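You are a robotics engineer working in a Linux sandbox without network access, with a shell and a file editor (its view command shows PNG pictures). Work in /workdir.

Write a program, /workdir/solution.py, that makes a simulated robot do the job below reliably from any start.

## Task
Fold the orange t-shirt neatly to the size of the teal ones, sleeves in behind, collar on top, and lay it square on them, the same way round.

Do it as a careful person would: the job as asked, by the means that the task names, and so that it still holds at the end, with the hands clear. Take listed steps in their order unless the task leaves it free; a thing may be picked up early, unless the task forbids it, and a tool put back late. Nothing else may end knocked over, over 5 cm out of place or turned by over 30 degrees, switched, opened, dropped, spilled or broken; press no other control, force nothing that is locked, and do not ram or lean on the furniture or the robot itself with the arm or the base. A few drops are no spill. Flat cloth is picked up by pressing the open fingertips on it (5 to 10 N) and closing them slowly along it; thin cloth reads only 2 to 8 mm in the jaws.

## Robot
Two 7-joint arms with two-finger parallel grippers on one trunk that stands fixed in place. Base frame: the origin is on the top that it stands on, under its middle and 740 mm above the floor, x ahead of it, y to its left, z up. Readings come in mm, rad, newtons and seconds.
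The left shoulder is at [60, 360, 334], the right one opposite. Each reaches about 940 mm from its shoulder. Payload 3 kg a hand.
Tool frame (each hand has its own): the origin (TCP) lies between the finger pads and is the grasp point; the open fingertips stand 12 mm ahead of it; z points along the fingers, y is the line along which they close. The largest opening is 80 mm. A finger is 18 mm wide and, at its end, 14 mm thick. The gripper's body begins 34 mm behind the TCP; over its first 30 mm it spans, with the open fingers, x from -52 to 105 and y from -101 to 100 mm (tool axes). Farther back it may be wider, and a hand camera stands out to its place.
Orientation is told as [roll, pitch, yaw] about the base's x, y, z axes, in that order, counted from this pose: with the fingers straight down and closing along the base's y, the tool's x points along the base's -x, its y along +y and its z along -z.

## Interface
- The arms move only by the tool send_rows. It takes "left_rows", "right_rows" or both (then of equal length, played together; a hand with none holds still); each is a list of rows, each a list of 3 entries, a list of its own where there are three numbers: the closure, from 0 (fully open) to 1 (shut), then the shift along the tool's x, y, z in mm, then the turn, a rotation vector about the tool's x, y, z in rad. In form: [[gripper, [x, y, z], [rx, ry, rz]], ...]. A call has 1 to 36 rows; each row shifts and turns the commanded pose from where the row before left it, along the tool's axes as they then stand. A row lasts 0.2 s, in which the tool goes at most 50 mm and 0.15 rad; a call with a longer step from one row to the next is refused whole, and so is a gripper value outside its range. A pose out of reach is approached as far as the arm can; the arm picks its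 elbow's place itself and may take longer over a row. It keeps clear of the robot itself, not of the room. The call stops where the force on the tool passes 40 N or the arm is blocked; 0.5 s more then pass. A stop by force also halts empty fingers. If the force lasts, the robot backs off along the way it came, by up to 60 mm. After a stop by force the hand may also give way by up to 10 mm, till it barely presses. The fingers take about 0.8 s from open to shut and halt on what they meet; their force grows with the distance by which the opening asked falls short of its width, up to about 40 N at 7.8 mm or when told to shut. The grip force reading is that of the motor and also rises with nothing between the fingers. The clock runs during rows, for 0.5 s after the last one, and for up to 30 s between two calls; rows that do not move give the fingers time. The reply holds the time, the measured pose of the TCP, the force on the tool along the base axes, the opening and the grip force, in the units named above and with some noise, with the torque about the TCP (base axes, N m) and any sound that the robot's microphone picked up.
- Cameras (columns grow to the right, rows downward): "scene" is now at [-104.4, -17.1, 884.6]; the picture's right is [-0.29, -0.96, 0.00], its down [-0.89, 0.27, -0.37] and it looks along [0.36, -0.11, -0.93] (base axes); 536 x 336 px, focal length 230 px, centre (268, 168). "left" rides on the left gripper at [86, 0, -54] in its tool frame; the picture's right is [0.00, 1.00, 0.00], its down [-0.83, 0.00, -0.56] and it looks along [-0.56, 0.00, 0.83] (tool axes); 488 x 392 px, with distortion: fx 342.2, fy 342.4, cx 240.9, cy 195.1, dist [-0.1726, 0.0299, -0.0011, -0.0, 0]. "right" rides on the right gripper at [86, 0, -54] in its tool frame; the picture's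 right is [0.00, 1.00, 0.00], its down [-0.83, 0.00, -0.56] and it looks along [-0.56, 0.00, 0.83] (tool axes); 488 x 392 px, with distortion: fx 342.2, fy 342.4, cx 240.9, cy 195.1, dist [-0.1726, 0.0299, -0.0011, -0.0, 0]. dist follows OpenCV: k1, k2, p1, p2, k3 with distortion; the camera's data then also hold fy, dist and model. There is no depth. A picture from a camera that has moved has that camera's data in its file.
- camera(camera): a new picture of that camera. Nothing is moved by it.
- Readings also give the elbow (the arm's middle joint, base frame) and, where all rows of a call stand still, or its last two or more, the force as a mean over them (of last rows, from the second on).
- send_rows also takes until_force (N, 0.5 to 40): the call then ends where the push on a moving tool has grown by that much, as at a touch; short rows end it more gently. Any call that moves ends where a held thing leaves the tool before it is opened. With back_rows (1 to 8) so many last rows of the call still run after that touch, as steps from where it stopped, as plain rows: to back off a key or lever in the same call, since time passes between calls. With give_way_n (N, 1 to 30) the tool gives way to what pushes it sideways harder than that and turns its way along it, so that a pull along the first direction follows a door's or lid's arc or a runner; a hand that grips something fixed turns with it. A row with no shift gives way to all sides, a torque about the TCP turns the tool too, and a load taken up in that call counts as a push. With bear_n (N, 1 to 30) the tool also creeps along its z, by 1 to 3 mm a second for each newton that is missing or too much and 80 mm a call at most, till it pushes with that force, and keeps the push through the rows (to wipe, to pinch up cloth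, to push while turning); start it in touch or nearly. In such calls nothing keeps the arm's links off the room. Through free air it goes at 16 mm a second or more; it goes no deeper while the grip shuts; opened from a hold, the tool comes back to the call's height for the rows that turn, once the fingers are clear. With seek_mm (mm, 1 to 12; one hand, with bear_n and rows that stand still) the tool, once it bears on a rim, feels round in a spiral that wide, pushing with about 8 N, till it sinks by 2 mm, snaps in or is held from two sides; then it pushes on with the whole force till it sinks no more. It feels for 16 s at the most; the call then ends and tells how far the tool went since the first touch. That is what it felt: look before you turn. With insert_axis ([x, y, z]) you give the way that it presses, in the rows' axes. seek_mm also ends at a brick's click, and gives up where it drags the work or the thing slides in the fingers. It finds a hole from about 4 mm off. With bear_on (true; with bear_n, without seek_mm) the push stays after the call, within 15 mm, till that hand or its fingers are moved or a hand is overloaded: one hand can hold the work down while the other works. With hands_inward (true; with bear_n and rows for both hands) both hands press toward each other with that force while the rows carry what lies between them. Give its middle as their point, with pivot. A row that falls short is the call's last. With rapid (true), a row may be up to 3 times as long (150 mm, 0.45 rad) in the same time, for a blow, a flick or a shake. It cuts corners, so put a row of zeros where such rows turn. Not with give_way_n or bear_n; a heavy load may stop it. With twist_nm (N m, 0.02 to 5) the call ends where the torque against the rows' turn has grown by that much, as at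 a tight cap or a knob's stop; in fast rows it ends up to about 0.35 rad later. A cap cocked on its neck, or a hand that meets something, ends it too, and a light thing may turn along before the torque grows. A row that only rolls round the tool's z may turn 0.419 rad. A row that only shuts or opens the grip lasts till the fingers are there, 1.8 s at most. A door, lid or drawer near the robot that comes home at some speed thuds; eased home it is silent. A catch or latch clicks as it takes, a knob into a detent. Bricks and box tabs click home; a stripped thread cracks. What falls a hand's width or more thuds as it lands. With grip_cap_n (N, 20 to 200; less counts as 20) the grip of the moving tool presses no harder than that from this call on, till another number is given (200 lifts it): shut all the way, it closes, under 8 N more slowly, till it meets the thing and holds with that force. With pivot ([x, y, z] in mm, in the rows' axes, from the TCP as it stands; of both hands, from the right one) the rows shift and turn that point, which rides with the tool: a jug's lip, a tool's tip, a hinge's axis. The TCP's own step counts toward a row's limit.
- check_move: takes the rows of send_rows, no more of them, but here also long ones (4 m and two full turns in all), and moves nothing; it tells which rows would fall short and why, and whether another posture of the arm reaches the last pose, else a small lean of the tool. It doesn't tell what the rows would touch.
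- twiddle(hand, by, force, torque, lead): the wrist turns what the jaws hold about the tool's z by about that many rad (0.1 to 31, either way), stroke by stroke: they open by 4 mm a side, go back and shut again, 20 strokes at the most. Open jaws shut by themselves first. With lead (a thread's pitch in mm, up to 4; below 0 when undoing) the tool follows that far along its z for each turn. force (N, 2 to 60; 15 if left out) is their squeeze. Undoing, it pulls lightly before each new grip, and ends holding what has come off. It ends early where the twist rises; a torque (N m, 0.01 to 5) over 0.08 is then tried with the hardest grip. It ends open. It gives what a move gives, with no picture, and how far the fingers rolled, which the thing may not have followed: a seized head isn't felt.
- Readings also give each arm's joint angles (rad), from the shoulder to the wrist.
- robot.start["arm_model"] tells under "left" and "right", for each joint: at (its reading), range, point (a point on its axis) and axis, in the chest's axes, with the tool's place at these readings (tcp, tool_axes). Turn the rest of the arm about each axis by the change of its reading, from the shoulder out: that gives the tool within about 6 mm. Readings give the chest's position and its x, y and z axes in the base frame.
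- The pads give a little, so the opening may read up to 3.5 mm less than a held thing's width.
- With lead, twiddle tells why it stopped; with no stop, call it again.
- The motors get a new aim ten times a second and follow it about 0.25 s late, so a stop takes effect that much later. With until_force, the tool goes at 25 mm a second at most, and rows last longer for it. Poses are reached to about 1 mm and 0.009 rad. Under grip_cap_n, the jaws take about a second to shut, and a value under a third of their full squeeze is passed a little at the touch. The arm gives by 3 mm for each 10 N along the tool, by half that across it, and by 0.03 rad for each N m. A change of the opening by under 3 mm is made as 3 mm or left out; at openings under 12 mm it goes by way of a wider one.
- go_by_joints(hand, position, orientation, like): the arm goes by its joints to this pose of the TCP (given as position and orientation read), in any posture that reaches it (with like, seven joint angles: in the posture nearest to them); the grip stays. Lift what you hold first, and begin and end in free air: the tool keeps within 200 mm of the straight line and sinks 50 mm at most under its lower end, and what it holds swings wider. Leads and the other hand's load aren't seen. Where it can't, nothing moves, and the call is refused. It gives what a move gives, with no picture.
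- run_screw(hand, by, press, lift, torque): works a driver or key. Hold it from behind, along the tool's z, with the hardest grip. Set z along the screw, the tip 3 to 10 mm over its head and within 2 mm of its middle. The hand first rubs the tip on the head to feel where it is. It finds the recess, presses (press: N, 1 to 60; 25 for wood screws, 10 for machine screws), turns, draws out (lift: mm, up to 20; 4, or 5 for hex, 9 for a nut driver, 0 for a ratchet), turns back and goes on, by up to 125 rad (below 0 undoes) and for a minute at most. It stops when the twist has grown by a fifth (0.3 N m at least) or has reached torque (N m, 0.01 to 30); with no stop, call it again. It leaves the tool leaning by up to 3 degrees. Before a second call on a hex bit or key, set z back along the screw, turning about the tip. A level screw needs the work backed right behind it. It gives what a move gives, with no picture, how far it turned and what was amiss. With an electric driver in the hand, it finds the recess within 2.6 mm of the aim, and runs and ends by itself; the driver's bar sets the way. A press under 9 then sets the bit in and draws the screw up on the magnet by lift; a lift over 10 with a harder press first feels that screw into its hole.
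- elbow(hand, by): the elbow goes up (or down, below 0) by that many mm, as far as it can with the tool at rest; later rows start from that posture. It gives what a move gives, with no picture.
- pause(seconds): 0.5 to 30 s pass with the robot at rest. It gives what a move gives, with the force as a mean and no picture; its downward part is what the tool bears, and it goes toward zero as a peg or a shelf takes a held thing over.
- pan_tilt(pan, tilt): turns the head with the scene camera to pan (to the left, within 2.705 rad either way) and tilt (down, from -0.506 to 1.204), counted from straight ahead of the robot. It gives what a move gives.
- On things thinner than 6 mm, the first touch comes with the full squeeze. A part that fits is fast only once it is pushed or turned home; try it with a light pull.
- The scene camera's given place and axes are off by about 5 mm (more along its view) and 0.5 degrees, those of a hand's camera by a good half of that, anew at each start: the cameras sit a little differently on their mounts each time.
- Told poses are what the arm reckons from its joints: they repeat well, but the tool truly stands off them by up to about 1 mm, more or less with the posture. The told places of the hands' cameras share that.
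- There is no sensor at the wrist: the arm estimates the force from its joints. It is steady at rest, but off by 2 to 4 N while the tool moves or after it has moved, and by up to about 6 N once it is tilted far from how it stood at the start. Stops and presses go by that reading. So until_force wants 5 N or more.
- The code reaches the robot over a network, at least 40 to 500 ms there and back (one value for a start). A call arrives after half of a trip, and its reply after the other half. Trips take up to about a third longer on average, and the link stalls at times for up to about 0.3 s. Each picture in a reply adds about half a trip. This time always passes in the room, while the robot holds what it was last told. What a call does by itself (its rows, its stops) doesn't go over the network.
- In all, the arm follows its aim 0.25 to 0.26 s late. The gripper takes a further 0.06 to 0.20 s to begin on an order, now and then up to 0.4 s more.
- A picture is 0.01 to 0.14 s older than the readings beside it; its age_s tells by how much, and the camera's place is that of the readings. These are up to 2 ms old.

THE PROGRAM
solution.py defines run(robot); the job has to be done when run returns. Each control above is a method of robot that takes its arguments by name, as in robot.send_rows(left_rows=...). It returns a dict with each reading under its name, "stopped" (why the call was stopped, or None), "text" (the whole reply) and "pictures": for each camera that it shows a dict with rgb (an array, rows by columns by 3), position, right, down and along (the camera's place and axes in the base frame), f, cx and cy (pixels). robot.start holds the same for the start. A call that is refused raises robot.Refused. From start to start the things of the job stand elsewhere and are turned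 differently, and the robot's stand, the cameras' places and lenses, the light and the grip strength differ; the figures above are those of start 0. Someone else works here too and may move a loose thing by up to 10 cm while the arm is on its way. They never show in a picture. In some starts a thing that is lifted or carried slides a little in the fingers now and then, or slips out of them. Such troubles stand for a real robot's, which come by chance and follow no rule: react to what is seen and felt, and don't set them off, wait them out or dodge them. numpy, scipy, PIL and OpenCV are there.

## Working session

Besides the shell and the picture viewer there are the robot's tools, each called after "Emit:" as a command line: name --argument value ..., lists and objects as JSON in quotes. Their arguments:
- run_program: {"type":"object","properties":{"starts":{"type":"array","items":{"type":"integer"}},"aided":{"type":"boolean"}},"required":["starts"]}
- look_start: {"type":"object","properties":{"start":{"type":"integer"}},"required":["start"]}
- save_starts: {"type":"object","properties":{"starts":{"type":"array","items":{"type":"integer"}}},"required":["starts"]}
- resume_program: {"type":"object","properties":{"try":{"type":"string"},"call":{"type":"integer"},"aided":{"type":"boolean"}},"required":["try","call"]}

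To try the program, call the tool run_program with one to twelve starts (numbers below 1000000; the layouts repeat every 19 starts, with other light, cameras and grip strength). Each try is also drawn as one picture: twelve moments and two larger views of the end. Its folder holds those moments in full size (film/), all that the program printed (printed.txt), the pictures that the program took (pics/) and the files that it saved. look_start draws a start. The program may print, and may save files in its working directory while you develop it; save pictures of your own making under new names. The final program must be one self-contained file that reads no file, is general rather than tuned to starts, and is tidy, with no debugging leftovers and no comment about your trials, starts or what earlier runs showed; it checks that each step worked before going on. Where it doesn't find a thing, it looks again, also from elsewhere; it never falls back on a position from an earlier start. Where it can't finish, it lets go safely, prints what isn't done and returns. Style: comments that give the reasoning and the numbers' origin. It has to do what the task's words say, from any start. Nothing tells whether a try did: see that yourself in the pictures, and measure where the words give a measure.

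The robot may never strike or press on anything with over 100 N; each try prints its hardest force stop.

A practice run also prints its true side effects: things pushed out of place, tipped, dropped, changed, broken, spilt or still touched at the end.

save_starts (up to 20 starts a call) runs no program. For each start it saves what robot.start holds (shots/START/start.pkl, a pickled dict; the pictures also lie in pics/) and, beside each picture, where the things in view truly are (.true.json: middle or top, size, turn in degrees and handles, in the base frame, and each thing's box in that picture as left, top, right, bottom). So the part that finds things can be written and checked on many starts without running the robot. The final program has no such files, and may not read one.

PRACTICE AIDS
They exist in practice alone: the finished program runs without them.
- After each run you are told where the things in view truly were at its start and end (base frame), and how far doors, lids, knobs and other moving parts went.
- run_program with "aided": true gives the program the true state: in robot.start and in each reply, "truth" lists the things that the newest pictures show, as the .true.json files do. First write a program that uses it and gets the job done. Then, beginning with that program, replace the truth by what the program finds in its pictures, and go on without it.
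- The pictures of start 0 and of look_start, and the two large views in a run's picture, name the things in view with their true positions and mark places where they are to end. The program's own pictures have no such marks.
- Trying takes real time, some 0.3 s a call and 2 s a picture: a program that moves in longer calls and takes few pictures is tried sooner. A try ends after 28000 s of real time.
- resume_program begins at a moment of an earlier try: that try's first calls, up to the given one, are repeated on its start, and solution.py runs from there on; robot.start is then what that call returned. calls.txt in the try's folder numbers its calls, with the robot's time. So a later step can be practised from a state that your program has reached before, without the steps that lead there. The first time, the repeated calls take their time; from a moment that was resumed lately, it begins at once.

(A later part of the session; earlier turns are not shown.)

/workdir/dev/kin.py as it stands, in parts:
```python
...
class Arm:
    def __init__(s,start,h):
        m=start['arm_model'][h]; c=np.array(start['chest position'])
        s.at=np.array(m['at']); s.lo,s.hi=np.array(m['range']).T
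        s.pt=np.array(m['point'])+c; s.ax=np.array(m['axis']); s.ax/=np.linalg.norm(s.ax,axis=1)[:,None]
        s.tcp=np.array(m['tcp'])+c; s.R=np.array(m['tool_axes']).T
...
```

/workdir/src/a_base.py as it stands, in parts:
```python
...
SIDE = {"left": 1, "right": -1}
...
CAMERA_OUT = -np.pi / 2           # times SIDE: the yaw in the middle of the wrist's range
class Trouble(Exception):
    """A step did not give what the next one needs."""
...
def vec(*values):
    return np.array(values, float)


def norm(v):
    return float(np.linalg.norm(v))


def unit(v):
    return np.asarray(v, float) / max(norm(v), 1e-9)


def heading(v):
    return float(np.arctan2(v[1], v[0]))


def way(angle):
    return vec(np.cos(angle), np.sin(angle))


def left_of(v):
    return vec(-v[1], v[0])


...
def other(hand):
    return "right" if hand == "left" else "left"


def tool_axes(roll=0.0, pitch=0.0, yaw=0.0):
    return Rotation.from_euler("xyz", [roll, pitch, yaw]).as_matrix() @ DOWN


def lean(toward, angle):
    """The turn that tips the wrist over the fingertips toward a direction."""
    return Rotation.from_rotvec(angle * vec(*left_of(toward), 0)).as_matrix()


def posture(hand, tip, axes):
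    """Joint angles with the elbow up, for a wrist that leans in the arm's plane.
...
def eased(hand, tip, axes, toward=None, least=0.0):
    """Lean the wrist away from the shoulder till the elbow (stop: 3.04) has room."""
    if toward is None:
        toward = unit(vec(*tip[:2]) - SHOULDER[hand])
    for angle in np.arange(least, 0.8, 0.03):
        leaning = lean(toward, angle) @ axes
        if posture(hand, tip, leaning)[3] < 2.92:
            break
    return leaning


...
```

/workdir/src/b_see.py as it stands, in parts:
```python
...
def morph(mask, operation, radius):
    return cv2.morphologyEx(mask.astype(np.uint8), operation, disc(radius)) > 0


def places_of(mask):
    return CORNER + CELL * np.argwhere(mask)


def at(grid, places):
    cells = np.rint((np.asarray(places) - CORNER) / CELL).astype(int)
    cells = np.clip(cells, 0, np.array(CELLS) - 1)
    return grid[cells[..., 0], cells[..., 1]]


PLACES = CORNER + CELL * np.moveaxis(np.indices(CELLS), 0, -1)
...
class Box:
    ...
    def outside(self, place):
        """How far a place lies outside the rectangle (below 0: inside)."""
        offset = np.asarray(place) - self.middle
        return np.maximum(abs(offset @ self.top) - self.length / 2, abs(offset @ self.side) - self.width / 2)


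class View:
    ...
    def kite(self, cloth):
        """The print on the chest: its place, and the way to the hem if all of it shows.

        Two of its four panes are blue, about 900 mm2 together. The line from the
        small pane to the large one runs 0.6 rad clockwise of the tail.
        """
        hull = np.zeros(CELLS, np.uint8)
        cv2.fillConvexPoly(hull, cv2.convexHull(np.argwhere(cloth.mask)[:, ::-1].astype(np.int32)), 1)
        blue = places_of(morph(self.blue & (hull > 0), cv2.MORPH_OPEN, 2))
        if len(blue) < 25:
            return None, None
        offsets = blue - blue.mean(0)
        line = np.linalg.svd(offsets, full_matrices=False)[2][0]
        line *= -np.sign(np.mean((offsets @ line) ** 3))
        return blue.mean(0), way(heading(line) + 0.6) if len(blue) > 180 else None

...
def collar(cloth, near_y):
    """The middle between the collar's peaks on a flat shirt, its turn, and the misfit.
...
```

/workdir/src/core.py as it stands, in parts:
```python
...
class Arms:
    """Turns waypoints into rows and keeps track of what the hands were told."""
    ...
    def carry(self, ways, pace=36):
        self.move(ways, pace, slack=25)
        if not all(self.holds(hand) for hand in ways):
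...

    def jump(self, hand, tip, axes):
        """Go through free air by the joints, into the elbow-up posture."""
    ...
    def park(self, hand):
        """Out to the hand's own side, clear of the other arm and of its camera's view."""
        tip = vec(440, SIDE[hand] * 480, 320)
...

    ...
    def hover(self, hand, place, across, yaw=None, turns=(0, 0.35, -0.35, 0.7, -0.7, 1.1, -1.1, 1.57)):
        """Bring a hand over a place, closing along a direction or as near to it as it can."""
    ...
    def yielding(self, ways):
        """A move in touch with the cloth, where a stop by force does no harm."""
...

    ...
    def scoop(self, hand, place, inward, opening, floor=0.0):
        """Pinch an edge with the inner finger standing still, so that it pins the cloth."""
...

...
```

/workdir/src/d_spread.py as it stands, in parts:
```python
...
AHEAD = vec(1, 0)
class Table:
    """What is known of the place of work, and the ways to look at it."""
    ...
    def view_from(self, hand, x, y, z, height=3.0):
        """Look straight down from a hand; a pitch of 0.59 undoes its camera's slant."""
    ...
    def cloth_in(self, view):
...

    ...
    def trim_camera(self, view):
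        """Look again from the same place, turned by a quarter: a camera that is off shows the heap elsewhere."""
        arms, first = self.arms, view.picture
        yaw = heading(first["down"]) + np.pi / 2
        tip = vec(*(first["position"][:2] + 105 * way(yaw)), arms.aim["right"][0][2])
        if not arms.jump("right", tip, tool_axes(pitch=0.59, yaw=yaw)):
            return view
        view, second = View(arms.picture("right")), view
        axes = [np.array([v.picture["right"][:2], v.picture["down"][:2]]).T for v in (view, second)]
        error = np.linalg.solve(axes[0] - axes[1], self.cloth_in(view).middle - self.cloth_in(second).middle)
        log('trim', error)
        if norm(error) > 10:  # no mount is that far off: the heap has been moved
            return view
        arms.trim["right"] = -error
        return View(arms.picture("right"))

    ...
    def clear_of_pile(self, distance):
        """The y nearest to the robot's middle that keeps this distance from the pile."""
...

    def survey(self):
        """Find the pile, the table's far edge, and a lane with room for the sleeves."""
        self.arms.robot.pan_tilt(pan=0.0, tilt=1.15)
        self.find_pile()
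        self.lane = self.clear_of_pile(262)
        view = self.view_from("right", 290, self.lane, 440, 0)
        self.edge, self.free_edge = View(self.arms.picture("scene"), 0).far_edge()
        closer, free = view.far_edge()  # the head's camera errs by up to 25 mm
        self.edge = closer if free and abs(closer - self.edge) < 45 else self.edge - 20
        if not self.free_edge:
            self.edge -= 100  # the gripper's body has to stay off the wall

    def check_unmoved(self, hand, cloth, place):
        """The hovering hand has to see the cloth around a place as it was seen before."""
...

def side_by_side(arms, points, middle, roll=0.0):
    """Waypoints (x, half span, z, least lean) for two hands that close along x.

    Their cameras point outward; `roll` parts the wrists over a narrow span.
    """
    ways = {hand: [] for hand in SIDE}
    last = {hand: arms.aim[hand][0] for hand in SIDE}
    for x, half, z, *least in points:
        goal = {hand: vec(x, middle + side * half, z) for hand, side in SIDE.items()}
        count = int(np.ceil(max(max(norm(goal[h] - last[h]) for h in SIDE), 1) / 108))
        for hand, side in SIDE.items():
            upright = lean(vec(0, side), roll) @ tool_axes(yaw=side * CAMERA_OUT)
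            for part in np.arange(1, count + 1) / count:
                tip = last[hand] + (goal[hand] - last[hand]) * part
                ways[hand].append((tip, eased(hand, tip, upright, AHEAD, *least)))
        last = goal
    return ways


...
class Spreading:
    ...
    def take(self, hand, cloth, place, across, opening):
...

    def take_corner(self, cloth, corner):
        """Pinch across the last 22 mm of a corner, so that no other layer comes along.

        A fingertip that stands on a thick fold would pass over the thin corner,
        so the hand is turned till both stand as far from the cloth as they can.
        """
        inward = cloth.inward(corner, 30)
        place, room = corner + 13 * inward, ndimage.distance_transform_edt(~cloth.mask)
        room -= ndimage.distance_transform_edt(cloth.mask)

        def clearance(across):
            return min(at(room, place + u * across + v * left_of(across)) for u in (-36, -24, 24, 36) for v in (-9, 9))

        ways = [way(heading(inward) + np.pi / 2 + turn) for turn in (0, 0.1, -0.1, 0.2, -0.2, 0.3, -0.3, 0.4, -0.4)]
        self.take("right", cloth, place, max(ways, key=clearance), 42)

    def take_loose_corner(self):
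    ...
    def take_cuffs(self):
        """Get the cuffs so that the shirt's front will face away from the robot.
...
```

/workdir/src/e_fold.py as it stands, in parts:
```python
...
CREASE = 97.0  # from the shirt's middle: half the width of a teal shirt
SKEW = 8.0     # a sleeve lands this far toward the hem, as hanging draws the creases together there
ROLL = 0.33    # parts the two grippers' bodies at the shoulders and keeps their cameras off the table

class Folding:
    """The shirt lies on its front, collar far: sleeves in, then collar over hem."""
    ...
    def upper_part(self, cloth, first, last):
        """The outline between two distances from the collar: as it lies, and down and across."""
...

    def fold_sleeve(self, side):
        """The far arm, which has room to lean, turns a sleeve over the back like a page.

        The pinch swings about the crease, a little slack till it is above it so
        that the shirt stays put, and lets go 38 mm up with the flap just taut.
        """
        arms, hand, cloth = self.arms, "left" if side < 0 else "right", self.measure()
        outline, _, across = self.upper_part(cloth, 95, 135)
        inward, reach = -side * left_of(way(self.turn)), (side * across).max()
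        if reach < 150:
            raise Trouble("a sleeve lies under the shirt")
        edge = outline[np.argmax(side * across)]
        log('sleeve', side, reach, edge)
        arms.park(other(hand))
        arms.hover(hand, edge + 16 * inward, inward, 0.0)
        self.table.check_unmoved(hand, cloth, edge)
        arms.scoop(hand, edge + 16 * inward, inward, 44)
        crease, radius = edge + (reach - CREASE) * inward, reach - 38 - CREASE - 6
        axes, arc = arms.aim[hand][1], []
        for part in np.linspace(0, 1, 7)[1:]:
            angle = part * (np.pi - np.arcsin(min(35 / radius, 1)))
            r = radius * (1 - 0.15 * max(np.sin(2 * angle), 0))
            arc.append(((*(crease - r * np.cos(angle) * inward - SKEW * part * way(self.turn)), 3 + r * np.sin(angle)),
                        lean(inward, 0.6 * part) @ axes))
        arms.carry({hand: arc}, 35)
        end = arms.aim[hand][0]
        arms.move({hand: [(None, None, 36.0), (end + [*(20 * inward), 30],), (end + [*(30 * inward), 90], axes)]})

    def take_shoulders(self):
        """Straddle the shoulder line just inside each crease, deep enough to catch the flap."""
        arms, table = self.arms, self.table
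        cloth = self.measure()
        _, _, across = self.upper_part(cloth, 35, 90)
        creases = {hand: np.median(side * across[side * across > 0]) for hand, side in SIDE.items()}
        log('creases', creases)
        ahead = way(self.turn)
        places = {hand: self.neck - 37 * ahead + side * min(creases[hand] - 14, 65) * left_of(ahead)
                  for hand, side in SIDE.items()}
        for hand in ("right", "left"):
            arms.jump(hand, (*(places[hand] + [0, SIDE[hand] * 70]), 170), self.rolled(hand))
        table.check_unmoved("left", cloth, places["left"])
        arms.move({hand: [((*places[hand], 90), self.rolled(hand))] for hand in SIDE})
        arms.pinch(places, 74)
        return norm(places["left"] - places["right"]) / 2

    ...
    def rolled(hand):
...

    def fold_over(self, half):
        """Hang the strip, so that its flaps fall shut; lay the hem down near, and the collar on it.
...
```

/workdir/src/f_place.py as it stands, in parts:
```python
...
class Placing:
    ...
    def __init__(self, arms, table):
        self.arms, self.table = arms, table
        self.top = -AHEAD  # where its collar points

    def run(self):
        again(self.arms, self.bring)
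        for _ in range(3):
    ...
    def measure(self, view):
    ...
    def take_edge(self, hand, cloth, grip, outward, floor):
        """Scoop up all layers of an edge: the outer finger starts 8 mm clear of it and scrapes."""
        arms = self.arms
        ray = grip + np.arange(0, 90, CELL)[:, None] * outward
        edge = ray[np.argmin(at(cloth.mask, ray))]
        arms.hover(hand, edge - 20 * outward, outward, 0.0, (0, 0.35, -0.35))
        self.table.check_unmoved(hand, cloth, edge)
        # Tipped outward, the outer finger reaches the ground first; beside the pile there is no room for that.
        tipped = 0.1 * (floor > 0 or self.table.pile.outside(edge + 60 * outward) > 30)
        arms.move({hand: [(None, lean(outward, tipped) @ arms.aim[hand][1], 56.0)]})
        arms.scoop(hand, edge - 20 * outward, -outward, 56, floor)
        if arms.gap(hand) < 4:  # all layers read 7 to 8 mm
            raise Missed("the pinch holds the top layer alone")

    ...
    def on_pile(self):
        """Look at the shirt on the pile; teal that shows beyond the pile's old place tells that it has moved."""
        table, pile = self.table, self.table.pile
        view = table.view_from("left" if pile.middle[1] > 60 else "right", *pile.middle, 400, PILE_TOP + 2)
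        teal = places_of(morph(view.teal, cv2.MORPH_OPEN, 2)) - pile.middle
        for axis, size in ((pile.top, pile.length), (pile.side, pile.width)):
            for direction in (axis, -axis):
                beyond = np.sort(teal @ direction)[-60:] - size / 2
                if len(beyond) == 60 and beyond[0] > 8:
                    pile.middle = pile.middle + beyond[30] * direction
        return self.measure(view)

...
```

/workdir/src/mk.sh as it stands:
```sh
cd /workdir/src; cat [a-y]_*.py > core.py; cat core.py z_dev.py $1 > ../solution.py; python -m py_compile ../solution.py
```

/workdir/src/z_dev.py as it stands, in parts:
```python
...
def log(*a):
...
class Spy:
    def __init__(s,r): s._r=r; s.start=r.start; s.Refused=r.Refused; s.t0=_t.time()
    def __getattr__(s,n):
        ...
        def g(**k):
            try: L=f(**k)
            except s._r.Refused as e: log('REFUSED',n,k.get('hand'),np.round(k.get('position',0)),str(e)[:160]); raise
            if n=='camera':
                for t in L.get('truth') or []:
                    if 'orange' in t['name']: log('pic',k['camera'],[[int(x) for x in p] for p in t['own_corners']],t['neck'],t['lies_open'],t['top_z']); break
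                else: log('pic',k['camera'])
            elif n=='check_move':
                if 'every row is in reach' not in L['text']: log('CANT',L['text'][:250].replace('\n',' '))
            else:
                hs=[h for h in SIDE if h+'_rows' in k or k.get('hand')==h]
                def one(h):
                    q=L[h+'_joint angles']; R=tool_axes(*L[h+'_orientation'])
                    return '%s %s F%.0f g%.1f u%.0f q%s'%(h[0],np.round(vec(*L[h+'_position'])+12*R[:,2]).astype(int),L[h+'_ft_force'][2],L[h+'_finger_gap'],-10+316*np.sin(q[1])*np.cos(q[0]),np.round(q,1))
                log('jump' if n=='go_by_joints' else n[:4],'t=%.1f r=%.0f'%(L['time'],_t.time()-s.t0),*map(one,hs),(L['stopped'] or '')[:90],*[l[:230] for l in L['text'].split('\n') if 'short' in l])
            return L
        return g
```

```bash
cd /workdir/src
python - <<'EOF'
import pickle,glob
p=glob.glob('/workdir/shots/*/start.pkl')[0]; s=pickle.load(open(p,'rb'))
m=s['arm_model']['left']; print([j['range'] for j in (m['joints'] if 'joints' in m else m)])
s=open('a_base.py').read()
s=s.replace('''    """Lean the wrist away from the shoulder till the elbow (stop: 3.04) has room."""''','''    """Lean the wrist away from the shoulder till the elbow (stop: 3.04) and the wrist (-0.4) have room."""''')
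s=s.replace('''        if posture(hand, tip, leaning)[3] < 2.92:
''','''        joints = posture(hand, tip, leaning)
        if joints[3] < 2.92 and joints[5] > -0.15:
''')
open('a_base.py','w').write(s)

s=open('b_see.py').read()
s=s.replace('''        blue = places_of(morph(self.blue & (hull > 0), cv2.MORPH_OPEN, 2))
''','''        panes = morph(self.blue & (hull > 0), cv2.MORPH_OPEN, 2)
        blue = places_of(panes)
''')
s=s.replace('''        return blue.mean(0), way(heading(line) + 0.6) if len(blue) > 180 else None''','''        both = len(blue) > 110 and np.ptp(offsets @ line) > 38 and ndimage.label(panes)[1] > 1
        return blue.mean(0), way(heading(line) + 0.6) if both else None''')
s=s.replace("and the way to the hem if all of it shows.","and the way to the hem if both blue panes show.")
open('b_see.py','w').write(s)

s=open('d_spread.py').read()
s=s.replace('''        yaw = heading(first["down"]) + np.pi / 2
        tip = vec(*(first["position"][:2] + 105 * way(yaw)), arms.aim["right"][0][2])
        if not arms.jump("right", tip, tool_axes(pitch=0.59, yaw=yaw)):
            return view
''','''        for yaw in heading(first["down"]) + vec(1.5, -1.2, 1.0, -0.8):
            tip = vec(*(first["position"][:2] + 105 * way(yaw)), arms.aim["right"][0][2])
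            if arms.jump("right", tip, tool_axes(pitch=0.59, yaw=yaw)):
                break
        else:
            return view
''')
s=s.replace("turned by a quarter: a camera","but turned: a camera")
s=s.replace('''        self.arms, self.table = arms, table

    def run(self):
        self.take_cuffs()''','''        self.arms, self.table = arms, table
        self.misses = 0

    def run(self):
        self.take_cuffs()''')
s=s.replace('''"""Pinch across the last 22 mm of a corner, so that no other layer comes along.''','''"""Pinch across the last 16 mm of a corner, so that no other layer comes along; deeper after a miss.''')
s=s.replace("place, room = corner + 13 * inward,","place, room = corner + (7 + 5 * self.misses) * inward,")
s=s.replace('''        self.take("right", cloth, place, max(ways, key=clearance), 42)
''','''        self.misses += 1
        self.take("right", cloth, place, max(ways, key=clearance), 36)
        self.misses = 0
''')
s=s.replace("for u in (-36, -24, 24, 36)","for u in (-32, -20, 20, 32)")
s=s.replace('''        self.arms.robot.pan_tilt(pan=0.0, tilt=1.15)
''','''        arms = self.arms
        for hand in SIDE:  # straight in first: what lies ahead is not known yet
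            tip = arms.aim[hand][0]
            if tip[0] > 480:
                arms.yielding({hand: [((480, *tip[1:]),)]})
        arms.robot.pan_tilt(pan=0.0, tilt=1.15)
''')
s=s.replace('''def side_by_side(arms, points, middle, roll=0.0):''','''def side_by_side(arms, points, middle, roll=0.0, twist=0.0):''')
s=s.replace("tool_axes(yaw=side * CAMERA_OUT)\n            for part","tool_axes(yaw=side * (CAMERA_OUT + twist))\n            for part")
open('d_spread.py','w').write(s)

s=open('e_fold.py').read()
a=s.index("    def fold_sleeve"); b=s.index("    def take_shoulders")
s=s[:a]+'''    def fold_sleeve(self, side):
        """The far arm, which has room to lean, turns a sleeve over the back like a page.

        The pinch swings about the crease, a little slack till it is above it so
        that the shirt stays put, and ends 36 mm up. The loop of the crease takes
        about 18 mm of cloth.
        """
        arms, hand, cloth = self.arms, "left" if side < 0 else "right", self.measure()
        outline, _, across = self.upper_part(cloth, 112, 140)
        inward, reach = -side * left_of(way(self.turn)), (side * across).max()
        if reach < 150:
            raise Trouble("a sleeve lies under the shirt")
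        edge = outline[np.argmax(side * across)]
        log('sleeve', side, reach, edge)
        arms.park(other(hand))
        arms.hover(hand, edge + 15 * inward, inward, 0.0)
        self.table.check_unmoved(hand, cloth, edge)
        arms.scoop(hand, edge + 15 * inward, inward, 40)
        (start, axes), flap = arms.aim[hand], reach - 30 - CREASE
        arc = []
        for part in np.linspace(0, 1, 7)[1:]:
            angle = part * np.pi
            r = (flap - 18 * part) * (1 - 0.15 * max(np.sin(2 * angle), 0))
            tip = vec(*(start[:2] + (flap - r * np.cos(angle)) * inward), max(3 + r * np.sin(angle), min(90 * part, 36)))
            arc.append((tip, eased(hand, tip, lean(inward, 0.5 * part) @ axes, AHEAD)))
        arms.carry({hand: arc}, 35)
        self.set_crease(hand, side)
        end = arms.aim[hand][0]
        arms.move({hand: [(end + [*(8 * inward), 0], None, 40.0, 3), (end + [*(25 * inward), 15], None, 64.0)]})
        tip = end + [*(35 * inward), 100]
        arms.move({hand: [(tip, eased(hand, tip, axes, AHEAD))]}, slack=40)

    def set_crease(self, hand, side):
        """Watched by the other hand, draw the sleeve on till the crease is right at two levels.

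        A crease rolls half as far as the hand goes away from it.
        """
        arms, ahead = self.arms, way(self.turn)
        outward = side * left_of(ahead)
        for _ in range(3):
            view = self.table.view_from(other(hand), *(self.neck - 100 * ahead + 230 * outward), 400, 8)
            cloth = self.table.cloth_in(view)
            if cloth.area < 8000:
                raise Trouble("the shirt is not where it was laid")
            neck, _, misfit = collar(cloth, self.neck[1])
            if misfit < 6 and norm(neck - self.neck) < 25:
                self.neck = neck
            tip, away, need = arms.aim[hand][0], [], []
            for down, goal in ((70, CREASE), (160, CREASE - TAPER)):
                ray = self.neck - down * ahead + np.arange(60, 200)[:, None] * outward
                shown = np.flatnonzero(at(view.orange, ray))
                crease = 60 + shown[-1] if len(shown) else goal
                away.append(unit(tip[:2] - (self.neck - down * ahead + crease * outward)))
                need.append(-2 * (away[-1] @ outward) * max(crease - goal, -3))
                log('crease', down, crease, 'neck', neck.round(), round(misfit, 1), 'hand', ((tip[:2] - self.neck) @ np.array([-ahead, outward]).T).round())
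            if max(need) < 7:
                return
            shift = np.linalg.lstsq(np.vstack([away, 0.2 * np.eye(2)]), need + [0, 0], rcond=None)[0]
            tip = tip + [*(shift * min(1, 45 / norm(shift))), 0]
            arms.carry({hand: [(tip, eased(hand, tip, arms.aim[hand][1], AHEAD))]}, 20)

'''+s[b:]
s=s.replace('''SKEW = 8.0     # a sleeve lands this far toward the hem, as hanging draws the creases together there
''','''TAPER = 6.0    # a crease that runs inward by this much from shoulder to armpit keeps the flap shut below
''')
s=s.replace('''            arms.jump(hand, (*(places[hand] + [0, SIDE[hand] * 70]), 170), self.rolled(hand))
''','''            tip = vec(*(places[hand] + [0, SIDE[hand] * 30]), 140)
            arms.jump(hand, tip, eased(hand, tip, self.rolled(hand), AHEAD, 0.1))
''')
s=s.replace("[((*places[hand], 90), self.rolled(hand))]","[((*places[hand], 75), self.rolled(hand))]")
open('e_fold.py','w').write(s)

s=open('f_place.py').read()
s=s.replace("teal = places_of(morph(view.teal, cv2.MORPH_OPEN, 2)) - pile.middle","teal = places_of(morph(view.teal, cv2.MORPH_OPEN, 2) & (pile.outside(PLACES) < 110)) - pile.middle")
open('f_place.py','w').write(s)

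s=open('z_dev.py').read()
s=s.replace("            return L\n","""                if n=='send_rows' and len(k.get('left_rows',k.get('right_rows')))==1 and L['time']-s.tl>4.5: log('LONG',L['text'].replace('\\n',' | ')[:900])
            s.tl=L.get('time',0)
            return L
""").replace("s.t0=_t.time()","s.t0=_t.time(); s.tl=0")
open('z_dev.py','w').write(s)
EOF
cat > t7.py <<'EOF'
def run(robot):
    a=Arms(Spy(robot)); t=Table(a); f=Folding(a,t)
    t.survey(); log('edge',t.edge,t.lane); a.park('left'); a.park('right')
    a.holds=lambda h:True
    mv=a.move
    def move(ways,pace=44,slack=12):
        ways={h:[((None if p[0] is None else vec(p[0][0],p[0][1],max(p[0][2],75))),*p[1:]) for p in w] for h,w in ways.items()}
        try: mv(ways,pace,slack)
        except Trouble as e: log('FAIL',e)
    a.move=move
    f.neck=vec(t.edge-35,t.lane)
    for hand in ("right","left"):
        tip=vec(f.neck[0]-37,t.lane+SIDE[hand]*95,140); a.jump(hand,tip,eased(hand,tip,f.rolled(hand),AHEAD,.1))
    a.move({h:[((f.neck[0]-37,t.lane+SIDE[h]*65,75),f.rolled(h))] for h in SIDE})
    f.fold_over(65)
    for roll,tw in ((.33,0),(.6,0),(.6,.3),(.6,.5),(.45,.4)):
        log('try',roll,tw); a.move(side_by_side(a,[(280,65,440,.25)],t.clear_of_pile(185),roll,tw))
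EOF
sh mk.sh t7.py
```

```text
Traceback (most recent call last):
  File "<stdin>", line 3, in <module>
TypeError: string indices must be integers, not 'str'
```

Emit:
run_program --starts '[7,12,14,4,0,10]' --aided true

```text
start 7: the program crashed; ended at 50 s after 22 calls; force stops 0; side effects: none; picture: runs/057_start7/film.png
truly, at the start (base frame, mm): orange t-shirt middle [132.0, 84.0, 22.0], its own corners (two of the hem, then the upper outer ends) [[185.0, 100.0, 3.0], [127.0, 79.0, 2.0], [108.0, 150.0, 1.0], [159.0, -36.0, 2.0]], the middle of its top edge [81.0, 56.0, 2.0], 22% lying open; folded teal t-shirt middle [135.0, 570.0, 31.0], turned 62.0 degrees
truly, at the end (base frame, mm): orange t-shirt middle [132.0, 84.0, 22.0], its own corners (two of the hem, then the upper outer ends) [[185.0, 100.0, 3.0], [127.0, 79.0, 2.0], [108.0, 150.0, 1.0], [159.0, -36.0, 2.0]], the middle of its top edge [81.0, 56.0, 2.0], 22% lying open
Traceback (most recent call last):
  File "solution.py", line 1181, in run
    log('try',roll,tw); a.move(side_by_side(a,[(280,65,440,.25)],t.clear_of_pile(185),roll,tw))
                               ~~~~~~~~~~~~^^^^^^^^^^^^^^^^^^^^^^^^^^^^^^^^^^^^^^^^^^^^^^^^^^^
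TypeError: side_by_side() takes from 3 to 4 positional arguments but 5 were given

start 12: the program crashed; ended at 47 s after 22 calls; force stops 0; side effects: none; picture: runs/057_start12/film.png
truly, at the start (base frame, mm): orange t-shirt middle [198.0, -156.0, 22.0], its own corners (two of the hem, then the upper outer ends) [[245.0, -126.0, 3.0], [195.0, -162.0, 2.0], [157.0, -99.0, 1.0], [257.0, -264.0, 2.0]], the middle of its top edge [157.0, -197.0, 2.0], 22% lying open
truly, at the end (base frame, mm): orange t-shirt middle [198.0, -156.0, 22.0], its own corners (two of the hem, then the upper outer ends) [[245.0, -126.0, 3.0], [195.0, -162.0, 2.0], [157.0, -99.0, 1.0], [257.0, -264.0, 2.0]], the middle of its top edge [157.0, -197.0, 2.0], 22% lying open; folded teal t-shirt middle [211.0, 167.0, 31.0], turned 68.0 degrees; folded teal t-shirt middle [201.0, 162.0, 10.0], turned 65.0 degrees
Traceback (most recent call last):
  File "solution.py", line 1181, in run
    log('try',roll,tw); a.move(side_by_side(a,[(280,65,440,.25)],t.clear_of_pile(185),roll,tw))
                               ~~~~~~~~~~~~^^^^^^^^^^^^^^^^^^^^^^^^^^^^^^^^^^^^^^^^^^^^^^^^^^^
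TypeError: side_by_side() takes from 3 to 4 positional arguments but 5 were given

start 14: the program crashed; ended at 50 s after 22 calls; force stops 0; side effects: none; picture: runs/057_start14/film.png
truly, at the start (base frame, mm): orange t-shirt middle [107.0, 114.0, 22.0], its own corners (two of the hem, then the upper outer ends) [[154.0, 144.0, 3.0], [104.0, 108.0, 2.0], [66.0, 171.0, 1.0], [166.0, 6.0, 2.0]], the middle of its top edge [66.0, 73.0, 2.0], 22% lying open; folded teal t-shirt middle [71.0, 583.0, 10.0], turned 68.0 degrees
truly, at the end (base frame, mm): orange t-shirt middle [107.0, 114.0, 22.0], its own corners (two of the hem, then the upper outer ends) [[154.0, 144.0, 3.0], [104.0, 108.0, 2.0], [66.0, 171.0, 1.0], [166.0, 6.0, 2.0]], the middle of its top edge [66.0, 73.0, 2.0], 22% lying open
Traceback (most recent call last):
  File "solution.py", line 1181, in run
    log('try',roll,tw); a.move(side_by_side(a,[(280,65,440,.25)],t.clear_of_pile(185),roll,tw))
                               ~~~~~~~~~~~~^^^^^^^^^^^^^^^^^^^^^^^^^^^^^^^^^^^^^^^^^^^^^^^^^^^
TypeError: side_by_side() takes from 3 to 4 positional arguments but 5 were given

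start 4: the program crashed; ended at 51 s after 28 calls; force stops 2, the hardest at 40 N; side effects: none; picture: runs/057_start4/film.png
truly, at the start (base frame, mm): orange t-shirt middle [150.0, 89.0, 22.0], its own corners (two of the hem, then the upper outer ends) [[96.0, 76.0, 3.0], [155.0, 94.0, 2.0], [170.0, 22.0, 1.0], [129.0, 210.0, 2.0]], the middle of its top edge [201.0, 114.0, 2.0], 22% lying open; nail brush middle [560.0, 510.0, 17.0], turned -78.0 degrees; bar of soap middle [535.0, 640.0, 15.0], turned -20.0 degrees
truly, at the end (base frame, mm): orange t-shirt middle [150.0, 89.0, 22.0], its own corners (two of the hem, then the upper outer ends) [[96.0, 76.0, 3.0], [155.0, 94.0, 2.0], [170.0, 22.0, 1.0], [129.0, 210.0, 2.0]], the middle of its top edge [202.0, 114.0, 2.0], 22% lying open; folded teal t-shirt middle [170.0, -167.0, 31.0], turned -99.0 degrees; folded teal t-shirt middle [180.0, -170.0, 10.0], turned -102.0 degrees
Traceback (most recent call last):
  File "solution.py", line 1181, in run
    log('try',roll,tw); a.move(side_by_side(a,[(280,65,440,.25)],t.clear_of_pile(185),roll,tw))
                               ~~~~~~~~~~~~^^^^^^^^^^^^^^^^^^^^^^^^^^^^^^^^^^^^^^^^^^^^^^^^^^^
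TypeError: side_by_side() takes from 3 to 4 positional arguments but 5 were given

start 0: the program crashed; ended at 47 s after 22 calls; force stops 0; side effects: none; picture: runs/057_start0/film.png
truly, at the start (base frame, mm): orange t-shirt middle [232.0, -69.0, 22.0], its own corners (two of the hem, then the upper outer ends) [[279.0, -39.0, 3.0], [229.0, -75.0, 2.0], [191.0, -12.0, 1.0], [291.0, -177.0, 2.0]], the middle of its top edge [191.0, -110.0, 2.0], 22% lying open
truly, at the end (base frame, mm): orange t-shirt middle [232.0, -69.0, 22.0], its own corners (two of the hem, then the upper outer ends) [[279.0, -39.0, 3.0], [229.0, -75.0, 2.0], [191.0, -12.0, 1.0], [291.0, -177.0, 2.0]], the middle of its top edge [191.0, -110.0, 2.0], 22% lying open; folded teal t-shirt middle [290.0, 264.0, 31.0], turned 88.0 degrees; folded teal t-shirt middle [280.0, 263.0, 10.0], turned 85.0 degrees
Traceback (most recent call last):
  File "solution.py", line 1181, in run
    log('try',roll,tw); a.move(side_by_side(a,[(280,65,440,.25)],t.clear_of_pile(185),roll,tw))
                               ~~~~~~~~~~~~^^^^^^^^^^^^^^^^^^^^^^^^^^^^^^^^^^^^^^^^^^^^^^^^^^^
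TypeError: side_by_side() takes from 3 to 4 positional arguments but 5 were given

start 10: the program crashed; ended at 41 s after 20 calls; force stops 0; side effects: none; picture: runs/057_start10/film.png
truly, at the start (base frame, mm): orange t-shirt middle [193.0, 124.0, 22.0], its own corners (two of the hem, then the upper outer ends) [[230.0, 165.0, 3.0], [192.0, 117.0, 2.0], [138.0, 167.0, 1.0], [280.0, 37.0, 1.0]], the middle of its top edge [166.0, 73.0, 2.0], 21% lying open; folded teal t-shirt middle [274.0, 495.0, 31.0], turned 87.0 degrees; folded teal t-shirt middle [264.0, 495.0, 10.0], turned 84.0 degrees
truly, at the end (base frame, mm): orange t-shirt middle [193.0, 124.0, 22.0], its own corners (two of the hem, then the upper outer ends) [[230.0, 165.0, 3.0], [192.0, 117.0, 2.0], [138.0, 167.0, 1.0], [280.0, 37.0, 1.0]], the middle of its top edge [166.0, 73.0, 2.0], 21% lying open; folded teal t-shirt middle [274.0, 495.0, 31.0], turned 87.0 degrees; folded teal t-shirt middle [264.0, 495.0, 10.0], turned 84.0 degrees
Traceback (most recent call last):
  File "solution.py", line 1181, in run
    log('try',roll,tw); a.move(side_by_side(a,[(280,65,440,.25)],t.clear_of_pile(185),roll,tw))
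                               ~~~~~~~~~~~~^^^^^^^^^^^^^^^^^^^^^^^^^^^^^^^^^^^^^^^^^^^^^^^^^^^
TypeError: side_by_side() takes from 3 to 4 positional arguments but 5 were given
```

```bash
cd /workdir; for d in runs/057*; do echo "== $d"; awk '/^edge/,0' $d/log.txt | tail -n +4 | sed 's/  */ /g; s/F-\?[0-9]* g[0-9.]* //g; s/t=[0-9.]* r=[0-9]* //; s/out of reach, approached as far as the arm can//g' | cut -c1-290; done; head -5 runs/057_start4/log.txt | cut -c1-200
```

```text
== runs/057_start0
jump l [424 3 140] u44 q[ 0.2 0.2 0.5 2.4 0.5 0.4 -1.3] 
send l [424 -27 75] u104 q[ 0.4 0.4 0.5 2.4 0.4 0.2 -1.2] r [ 424 -157 75] u28 q[ 0.8 0.2 -0.2 2.6 1.1 0.4 -2.1] 
send l [364 -28 250] u-65 q[ 0.3 -0.2 0.5 2.5 0.6 0.6 -1.1] r [ 364 -158 249] u-146 q[ 0.6 -0.6 -0.1 2.9 0.3 0.7 -1.3] 
send l [265 49 435] u-203 q[ 0.3 -0.7 0.3 2.4 0.6 1.4 -1. ] r [264 -80 435] u-171 q[ 0.7 -0.7 0. 2.5 0.4 1.4 -0.9] 
send l [555 50 155] u105 q[ 0.2 0.4 0.3 2. 0.4 0.9 -1.4] r [555 -81 155] u80 q[ 0.6 0.3 -0.2 2.1 0.6 0.9 -1.5] 
send l [390 49 106] u51 q[ 0.3 0.2 0.4 2.5 0.7 0.7 -1.5] r [390 -81 106] u29 q[ 0.6 0.2 -0.1 2.5 0.8 0.7 -1.6] 
send l [292 50 75] u123 q[-0.6 0.5 1.3 2.8 -2.3 0.6 1.1] r [293 -81 75] u10 q[ 0.8 0.1 0.2 2.8 1.6 0.1 -2.2] 
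send l [293 50 75] u123 q[-0.6 0.5 1.3 2.8 -2.3 0.6 1.1] r [293 -81 75] u10 q[ 0.8 0.1 0.2 2.8 1.6 0.1 -2.2] 
send l [272 50 75] u123 q[-0.6 0.5 1.4 2.8 -2.3 0.7 1.1] r [273 -81 75] u6 q[ 0.8 0.1 0.3 2.8 1.7 0.1 -2.2] 
send l [282 75 165] u70 q[-0.3 0.3 0.9 2.4 -2.9 -0.6 2. ] r [ 283 -106 165] u-89 q[ 0.6 -0.3 0.1 2.9 0.7 0.7 -1.4] 
try 0.33 0
== runs/057_start10
jump l [376 95 140] u-23 q[ 0.9 -0.1 -0.3 2.7 0.7 0.5 -1.5] 
send l [375 65 75] u77 q[-0.1 0.3 0.9 2.7 0.6 0.1 -1.5] r [377 -65 75] u25 q[ 1. 0.2 -0.1 2.6 1.3 0.3 -2. ] 
send l [330 65 250] u-209 q[-0.1 -0.7 0.9 2.7 1. 0.9 -1.5] r [330 -66 250] u-102 q[ 0.9 -0.5 -0.1 2.8 0.4 0.6 -1.1] 
send l [243 65 435] u-262 q[-0. -0.9 0.5 2.4 0.8 1.7 -1.2] r [243 -65 435] u-151 q[ 0.9 -0.8 -0.1 2.5 0.4 1.3 -0.8] 
send l [533 65 155] u114 q[-0.3 0.4 0.8 2.1 0.2 0.8 -1.2] r [533 -65 155] u65 q[ 0.7 0.3 -0.3 2.1 0.6 0.9 -1.5] 
send l [367 66 105] u59 q[-0.4 0.2 1. 2.6 0.5 0.6 -1.4] r [368 -65 106] u19 q[ 0.8 0.1 -0.2 2.5 0.8 0.7 -1.6] 
send l [271 66 76] u82 q[-0.4 0.3 1.4 2.9 0.8 -0.2 -1.4] r [271 -66 75] u5 q[ 1. 0.1 0.1 2.8 1.6 0.1 -2.1] 
send l [271 66 75] u81 q[-0.4 0.3 1.4 2.9 0.8 -0.1 -1.4] r [271 -65 75] u5 q[ 1. 0.1 0.1 2.8 1.6 0.1 -2.1] 
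send l [251 65 75] u86 q[-0.4 0.3 1.4 3. 0.8 -0.2 -1.4] r [251 -65 75] u2 q[ 1. 0.1 0.2 2.8 1.7 0.1 -2.1] 
send l [261 90 165] u-24 q[-1.7 0.4 2.4 2.9 0.3 0.6 -1.1] r [261 -90 165] u-79 q[ 0.8 -0.3 0. 2.9 0.7 0.8 -1.3] 
try 0.33 0
== runs/057_start12
jump l [327 -15 139] u3 q[ 0.3 0. 0.7 2.6 0.7 0.4 -1.3] 
send l [327 -45 75] u81 q[ 0.4 0.3 0.6 2.6 0.6 0. -1.2] r [ 327 -175 75] u-11 q[ 1. -0. -0.3 2.9 1.4 0.3 -2.2] 
send l [281 -45 250] u-100 q[ 0.4 -0.3 0.6 2.6 0.7 0.6 -1. ] r [ 281 -174 251] u-168 q[ 0.7 -0.7 -0.3 2.9 0.3 1. -1.2] 
send l [195 -45 435] u-173 q[ 0.5 -0.6 0.5 2.4 0.7 1.3 -0.8] r [ 195 -174 435] u-229 q[ 0.7 -1.1 -0.1 2.7 0.3 1.6 -0.9] 
send l [484 -45 156] u96 q[ 0.3 0.4 0.4 2.1 0.4 0.7 -1.2] r [ 483 -174 156] u16 q[ 0.8 0.1 -0.5 2.4 0.6 0.9 -1.7] 
send l [319 -45 106] u61 q[ 0.4 0.2 0.5 2.5 0.7 0.5 -1.3] r [ 320 -174 106] u-30 q[ 0.8 -0.1 -0.4 2.8 0.7 0.7 -1.7] 
send l [222 -45 75] u96 q[ 0.2 0.3 1. 2.6 -2. 0.6 1.3] r [ 223 -174 75] u-6 q[ 0.9 0. -0.3 2.9 0.8 0.9 -1.7] 
send l [222 -44 75] u95 q[ 0.2 0.3 1. 2.6 -2. 0.6 1.3] r [ 223 -174 75] u-6 q[ 0.9 0. -0.3 2.9 0.8 0.9 -1.7] 
send l [202 -44 75] u91 q[ 0.2 0.3 1. 2.6 -2. 0.6 1.3] r [ 202 -175 75] u-14 q[ 0.9 -0. -0.3 2.9 0.9 0.9 -1.7] 
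send l [211 -19 165] u113 q[-0.8 0.6 1.7 2.8 -1.2 0.4 0.4] r [ 212 -200 166] u-90 q[ 0.8 -0.4 -0.5 2.9 0.5 1.2 -1.4] 
try 0.33 0
== runs/057_start14
jump l [324 95 140] u-30 q[ 1.3 -0.2 -0.5 2.9 0.6 0.4 -1.4] 
send l [324 65 75] u143 q[ 2.3 -0.8 -1.9 2.7 -1.5 0.4 0.2] r [324 -65 74] u-6 q[ 1.5 0.2 -0.5 2.7 1.5 0.3 -2. ] 
send l [277 65 250] u54 q[ 1.8 -1. -1.1 2.8 -0.9 0.9 -0.1] r [277 -66 250] u-99 q[ 1. -0.6 -0.2 2.9 0.2 0.6 -0.9] 
send l [191 65 435] u96 q[ 1.9 -1.2 -0.7 2.6 -0.4 1.3 0.1] r [191 -65 435] u-126 q[ 1.1 -0.9 -0.1 2.6 0.3 1.3 -0.6] 
send l [481 65 155] u164 q[ 2.2 -1.1 -1.7 2.3 -0.8 0.9 -0.5] r [481 -65 155] u27 q[ 1. 0.2 -0.6 2.3 0.7 0.9 -1.6] 
send l [315 65 105] u142 q[ 2.2 -1. -1.8 2.7 -1. 0.7 -0.3] r [316 -65 105] u-4 q[ 1.2 0.1 -0.4 2.7 0.9 0.7 -1.6] 
send l [219 65 75] u118 q[ 2.4 -0.6 -1.9 2.9 -0.7 0.2 -0.3] r [219 -65 75] u-9 q[ 1.3 0. -0.2 2.8 1.3 0.4 -1.7] 
send l [219 65 75] u119 q[ 2.4 -0.6 -1.9 2.9 -0.7 0.2 -0.3] r [219 -65 75] u-8 q[ 1.3 0. -0.2 2.8 1.3 0.5 -1.7] 
send l [199 65 75] u110 q[ 2.5 -0.5 -1.9 3. -0.6 0.1 -0.4] r [199 -65 75] u-10 q[ 1.3 -0. -0.2 2.9 1.3 0.4 -1.7] 
send l [209 90 165] u68 q[ 1.9 -0.9 -1.5 2.9 -0.4 0.8 -0.5] r [209 -90 165] u-47 q[ 1.2 -0.3 -0.4 2.9 0.7 0.9 -1.3] 
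try 0.33 0
== runs/057_start4
jump l [429 205 140] u-28 q[ 0.7 -0.1 -0.4 2.7 0.6 0.6 -1.8] 
send l [429 175 75] u27 q[ 0.8 0.2 -0.3 2.7 1.1 0.4 -2.1] r [429 45 75] u112 q[ 0.4 0.4 0.4 2.4 0.4 0.2 -1.2] 
send l [340 176 249] u-168 q[ 0.6 -0.6 -0.1 2.9 0.3 0.8 -1.3] r [339 45 249] u-66 q[ 0.4 -0.2 0.5 2.5 0.6 0.6 -1.1] 
send l [211 175 435] u-260 q[ 0.6 -1.2 0. 2.7 0.3 1.5 -1. ] r [211 45 434] u-187 q[ 0.5 -0.7 0.5 2.4 0.6 1.1 -0.8] 
send l [501 175 154] u5 q[ 0.7 0.1 -0.3 2.5 0.7 0.6 -1.8] r [501 45 154] u88 q[ 0.3 0.3 0.4 2.2 0.3 0.4 -1.2] 
send l [336 175 105] u-23 q[ 0.7 -0.1 -0.2 2.8 0.7 0.7 -1.7] r [336 45 105] u73 q[ 0.3 0.3 0.6 2.4 0.7 0.5 -1.2] 
send l [239 175 75] u-12 q[ 0.7 -0. -0.2 2.9 0.8 0.8 -1.7] r [239 45 76] u98 q[ 0.1 0.4 1. 2.6 -2.1 0.5 1.3] 
send l [239 175 75] u-12 q[ 0.7 -0. -0.2 2.9 0.8 0.8 -1.7] r [239 45 76] u98 q[ 0.1 0.4 1. 2.6 -2.1 0.5 1.3] 
send l [219 175 75] u-21 q[ 0.7 -0. -0.2 3. 0.9 0.8 -1.7] r [219 45 75] u95 q[ 0.2 0.3 1. 2.6 -2. 0.6 1.3] 
send l [229 200 165] u-90 q[ 0.6 -0.3 -0.3 2.9 0.5 1.2 -1.4] r [229 20 166] u115 q[-0.8 0.6 1.7 2.8 -1.2 0.4 0.3] 
try 0.33 0
== runs/057_start7
jump l [274 95 139] u-38 q[ 1.2 -0.2 -0.4 2.9 0.7 0.6 -1.4] 
send l [274 65 75] u79 q[ 2.8 -0.3 -1.8 2.9 0.6 -0.2 -1.3] r [274 -65 75] u-5 q[ 1.4 0.1 -0.3 2.8 1.6 0.2 -2.1] 
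send l [227 66 250] u-53 q[ 1.4 -0.7 -0.5 2.9 0.1 0.7 -0.7] r [227 -65 250] u-97 q[ 1.1 -0.6 -0.2 2.9 0.4 0.8 -0.9] 
send l [141 65 435] u-64 q[ 1.4 -1. -0.2 2.7 0.2 1.2 -0.3] r [141 -65 435] u-134 q[ 1.1 -1. -0. 2.7 0.4 1.3 -0.5] 
send l [431 65 154] u-15 q[ 1.6 0.2 -1.1 2.4 0.8 0.9 -1.6] r [431 -65 155] u7 q[ 1. 0.1 -0.5 2.4 0.7 0.8 -1.5] 
send l [266 65 106] u4 q[ 2. -0.1 -1.2 2.8 0.9 0.5 -1.5] r [265 -66 105] u-15 q[ 1.2 -0. -0.3 2.8 1. 0.6 -1.5] 
send l [169 65 75] u-6 q[ 1. 0. -0. 2.9 1.3 0.7 -1.6] r [169 -65 76] u-8 q[ 1.2 0. -0.2 2.9 1.3 0.7 -1.6] 
send l [169 65 75] u-6 q[ 1. 0. -0. 2.9 1.3 0.7 -1.6] r [170 -65 76] u-8 q[ 1.2 0. -0.2 2.9 1.2 0.7 -1.6] 
send l [149 65 75] u-10 q[ 1. 0. 0. 2.9 1.3 0.7 -1.6] r [149 -65 75] u-10 q[ 1.3 0. -0.2 2.9 1.3 0.7 -1.6] 
send l [159 91 165] u-71 q[ 0.8 -0.3 -0. 2.9 0.9 1.1 -1.3] r [159 -90 165] u-48 q[ 1.2 -0.3 -0.4 2.9 0.8 1. -1.3] 
try 0.33 0
pan_ t=1.1 r=1 
jump t=2.7 r=2 r [597 -43 342] F0 g80.0 u48 q[ 0.5  0.2  0.   1.7 -0.   1.2  0.4] stopped (right hand): the force on the tool passed its limit at 40 N (the readings are fro
jump t=4.8 r=3 l [401 460 400] F2 g80.0 u-76 q[-0.3 -0.2 -0.   2.1 -0.   1.9  0. ] 
pic left [[96, 76, 3], [155, 94, 2], [170, 22, 1], [129, 210, 2]] [201.0, 114.0, 2.0] 0.22 65.0
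jump t=6.2 r=6 r [597 -86 345] F-1 g80.0 u30 q[ 0.5  0.1  0.   1.8 -0.   1.2  0.3] stopped (right hand): the force on the tool passed its limit at 40 N (the readings are fro
```

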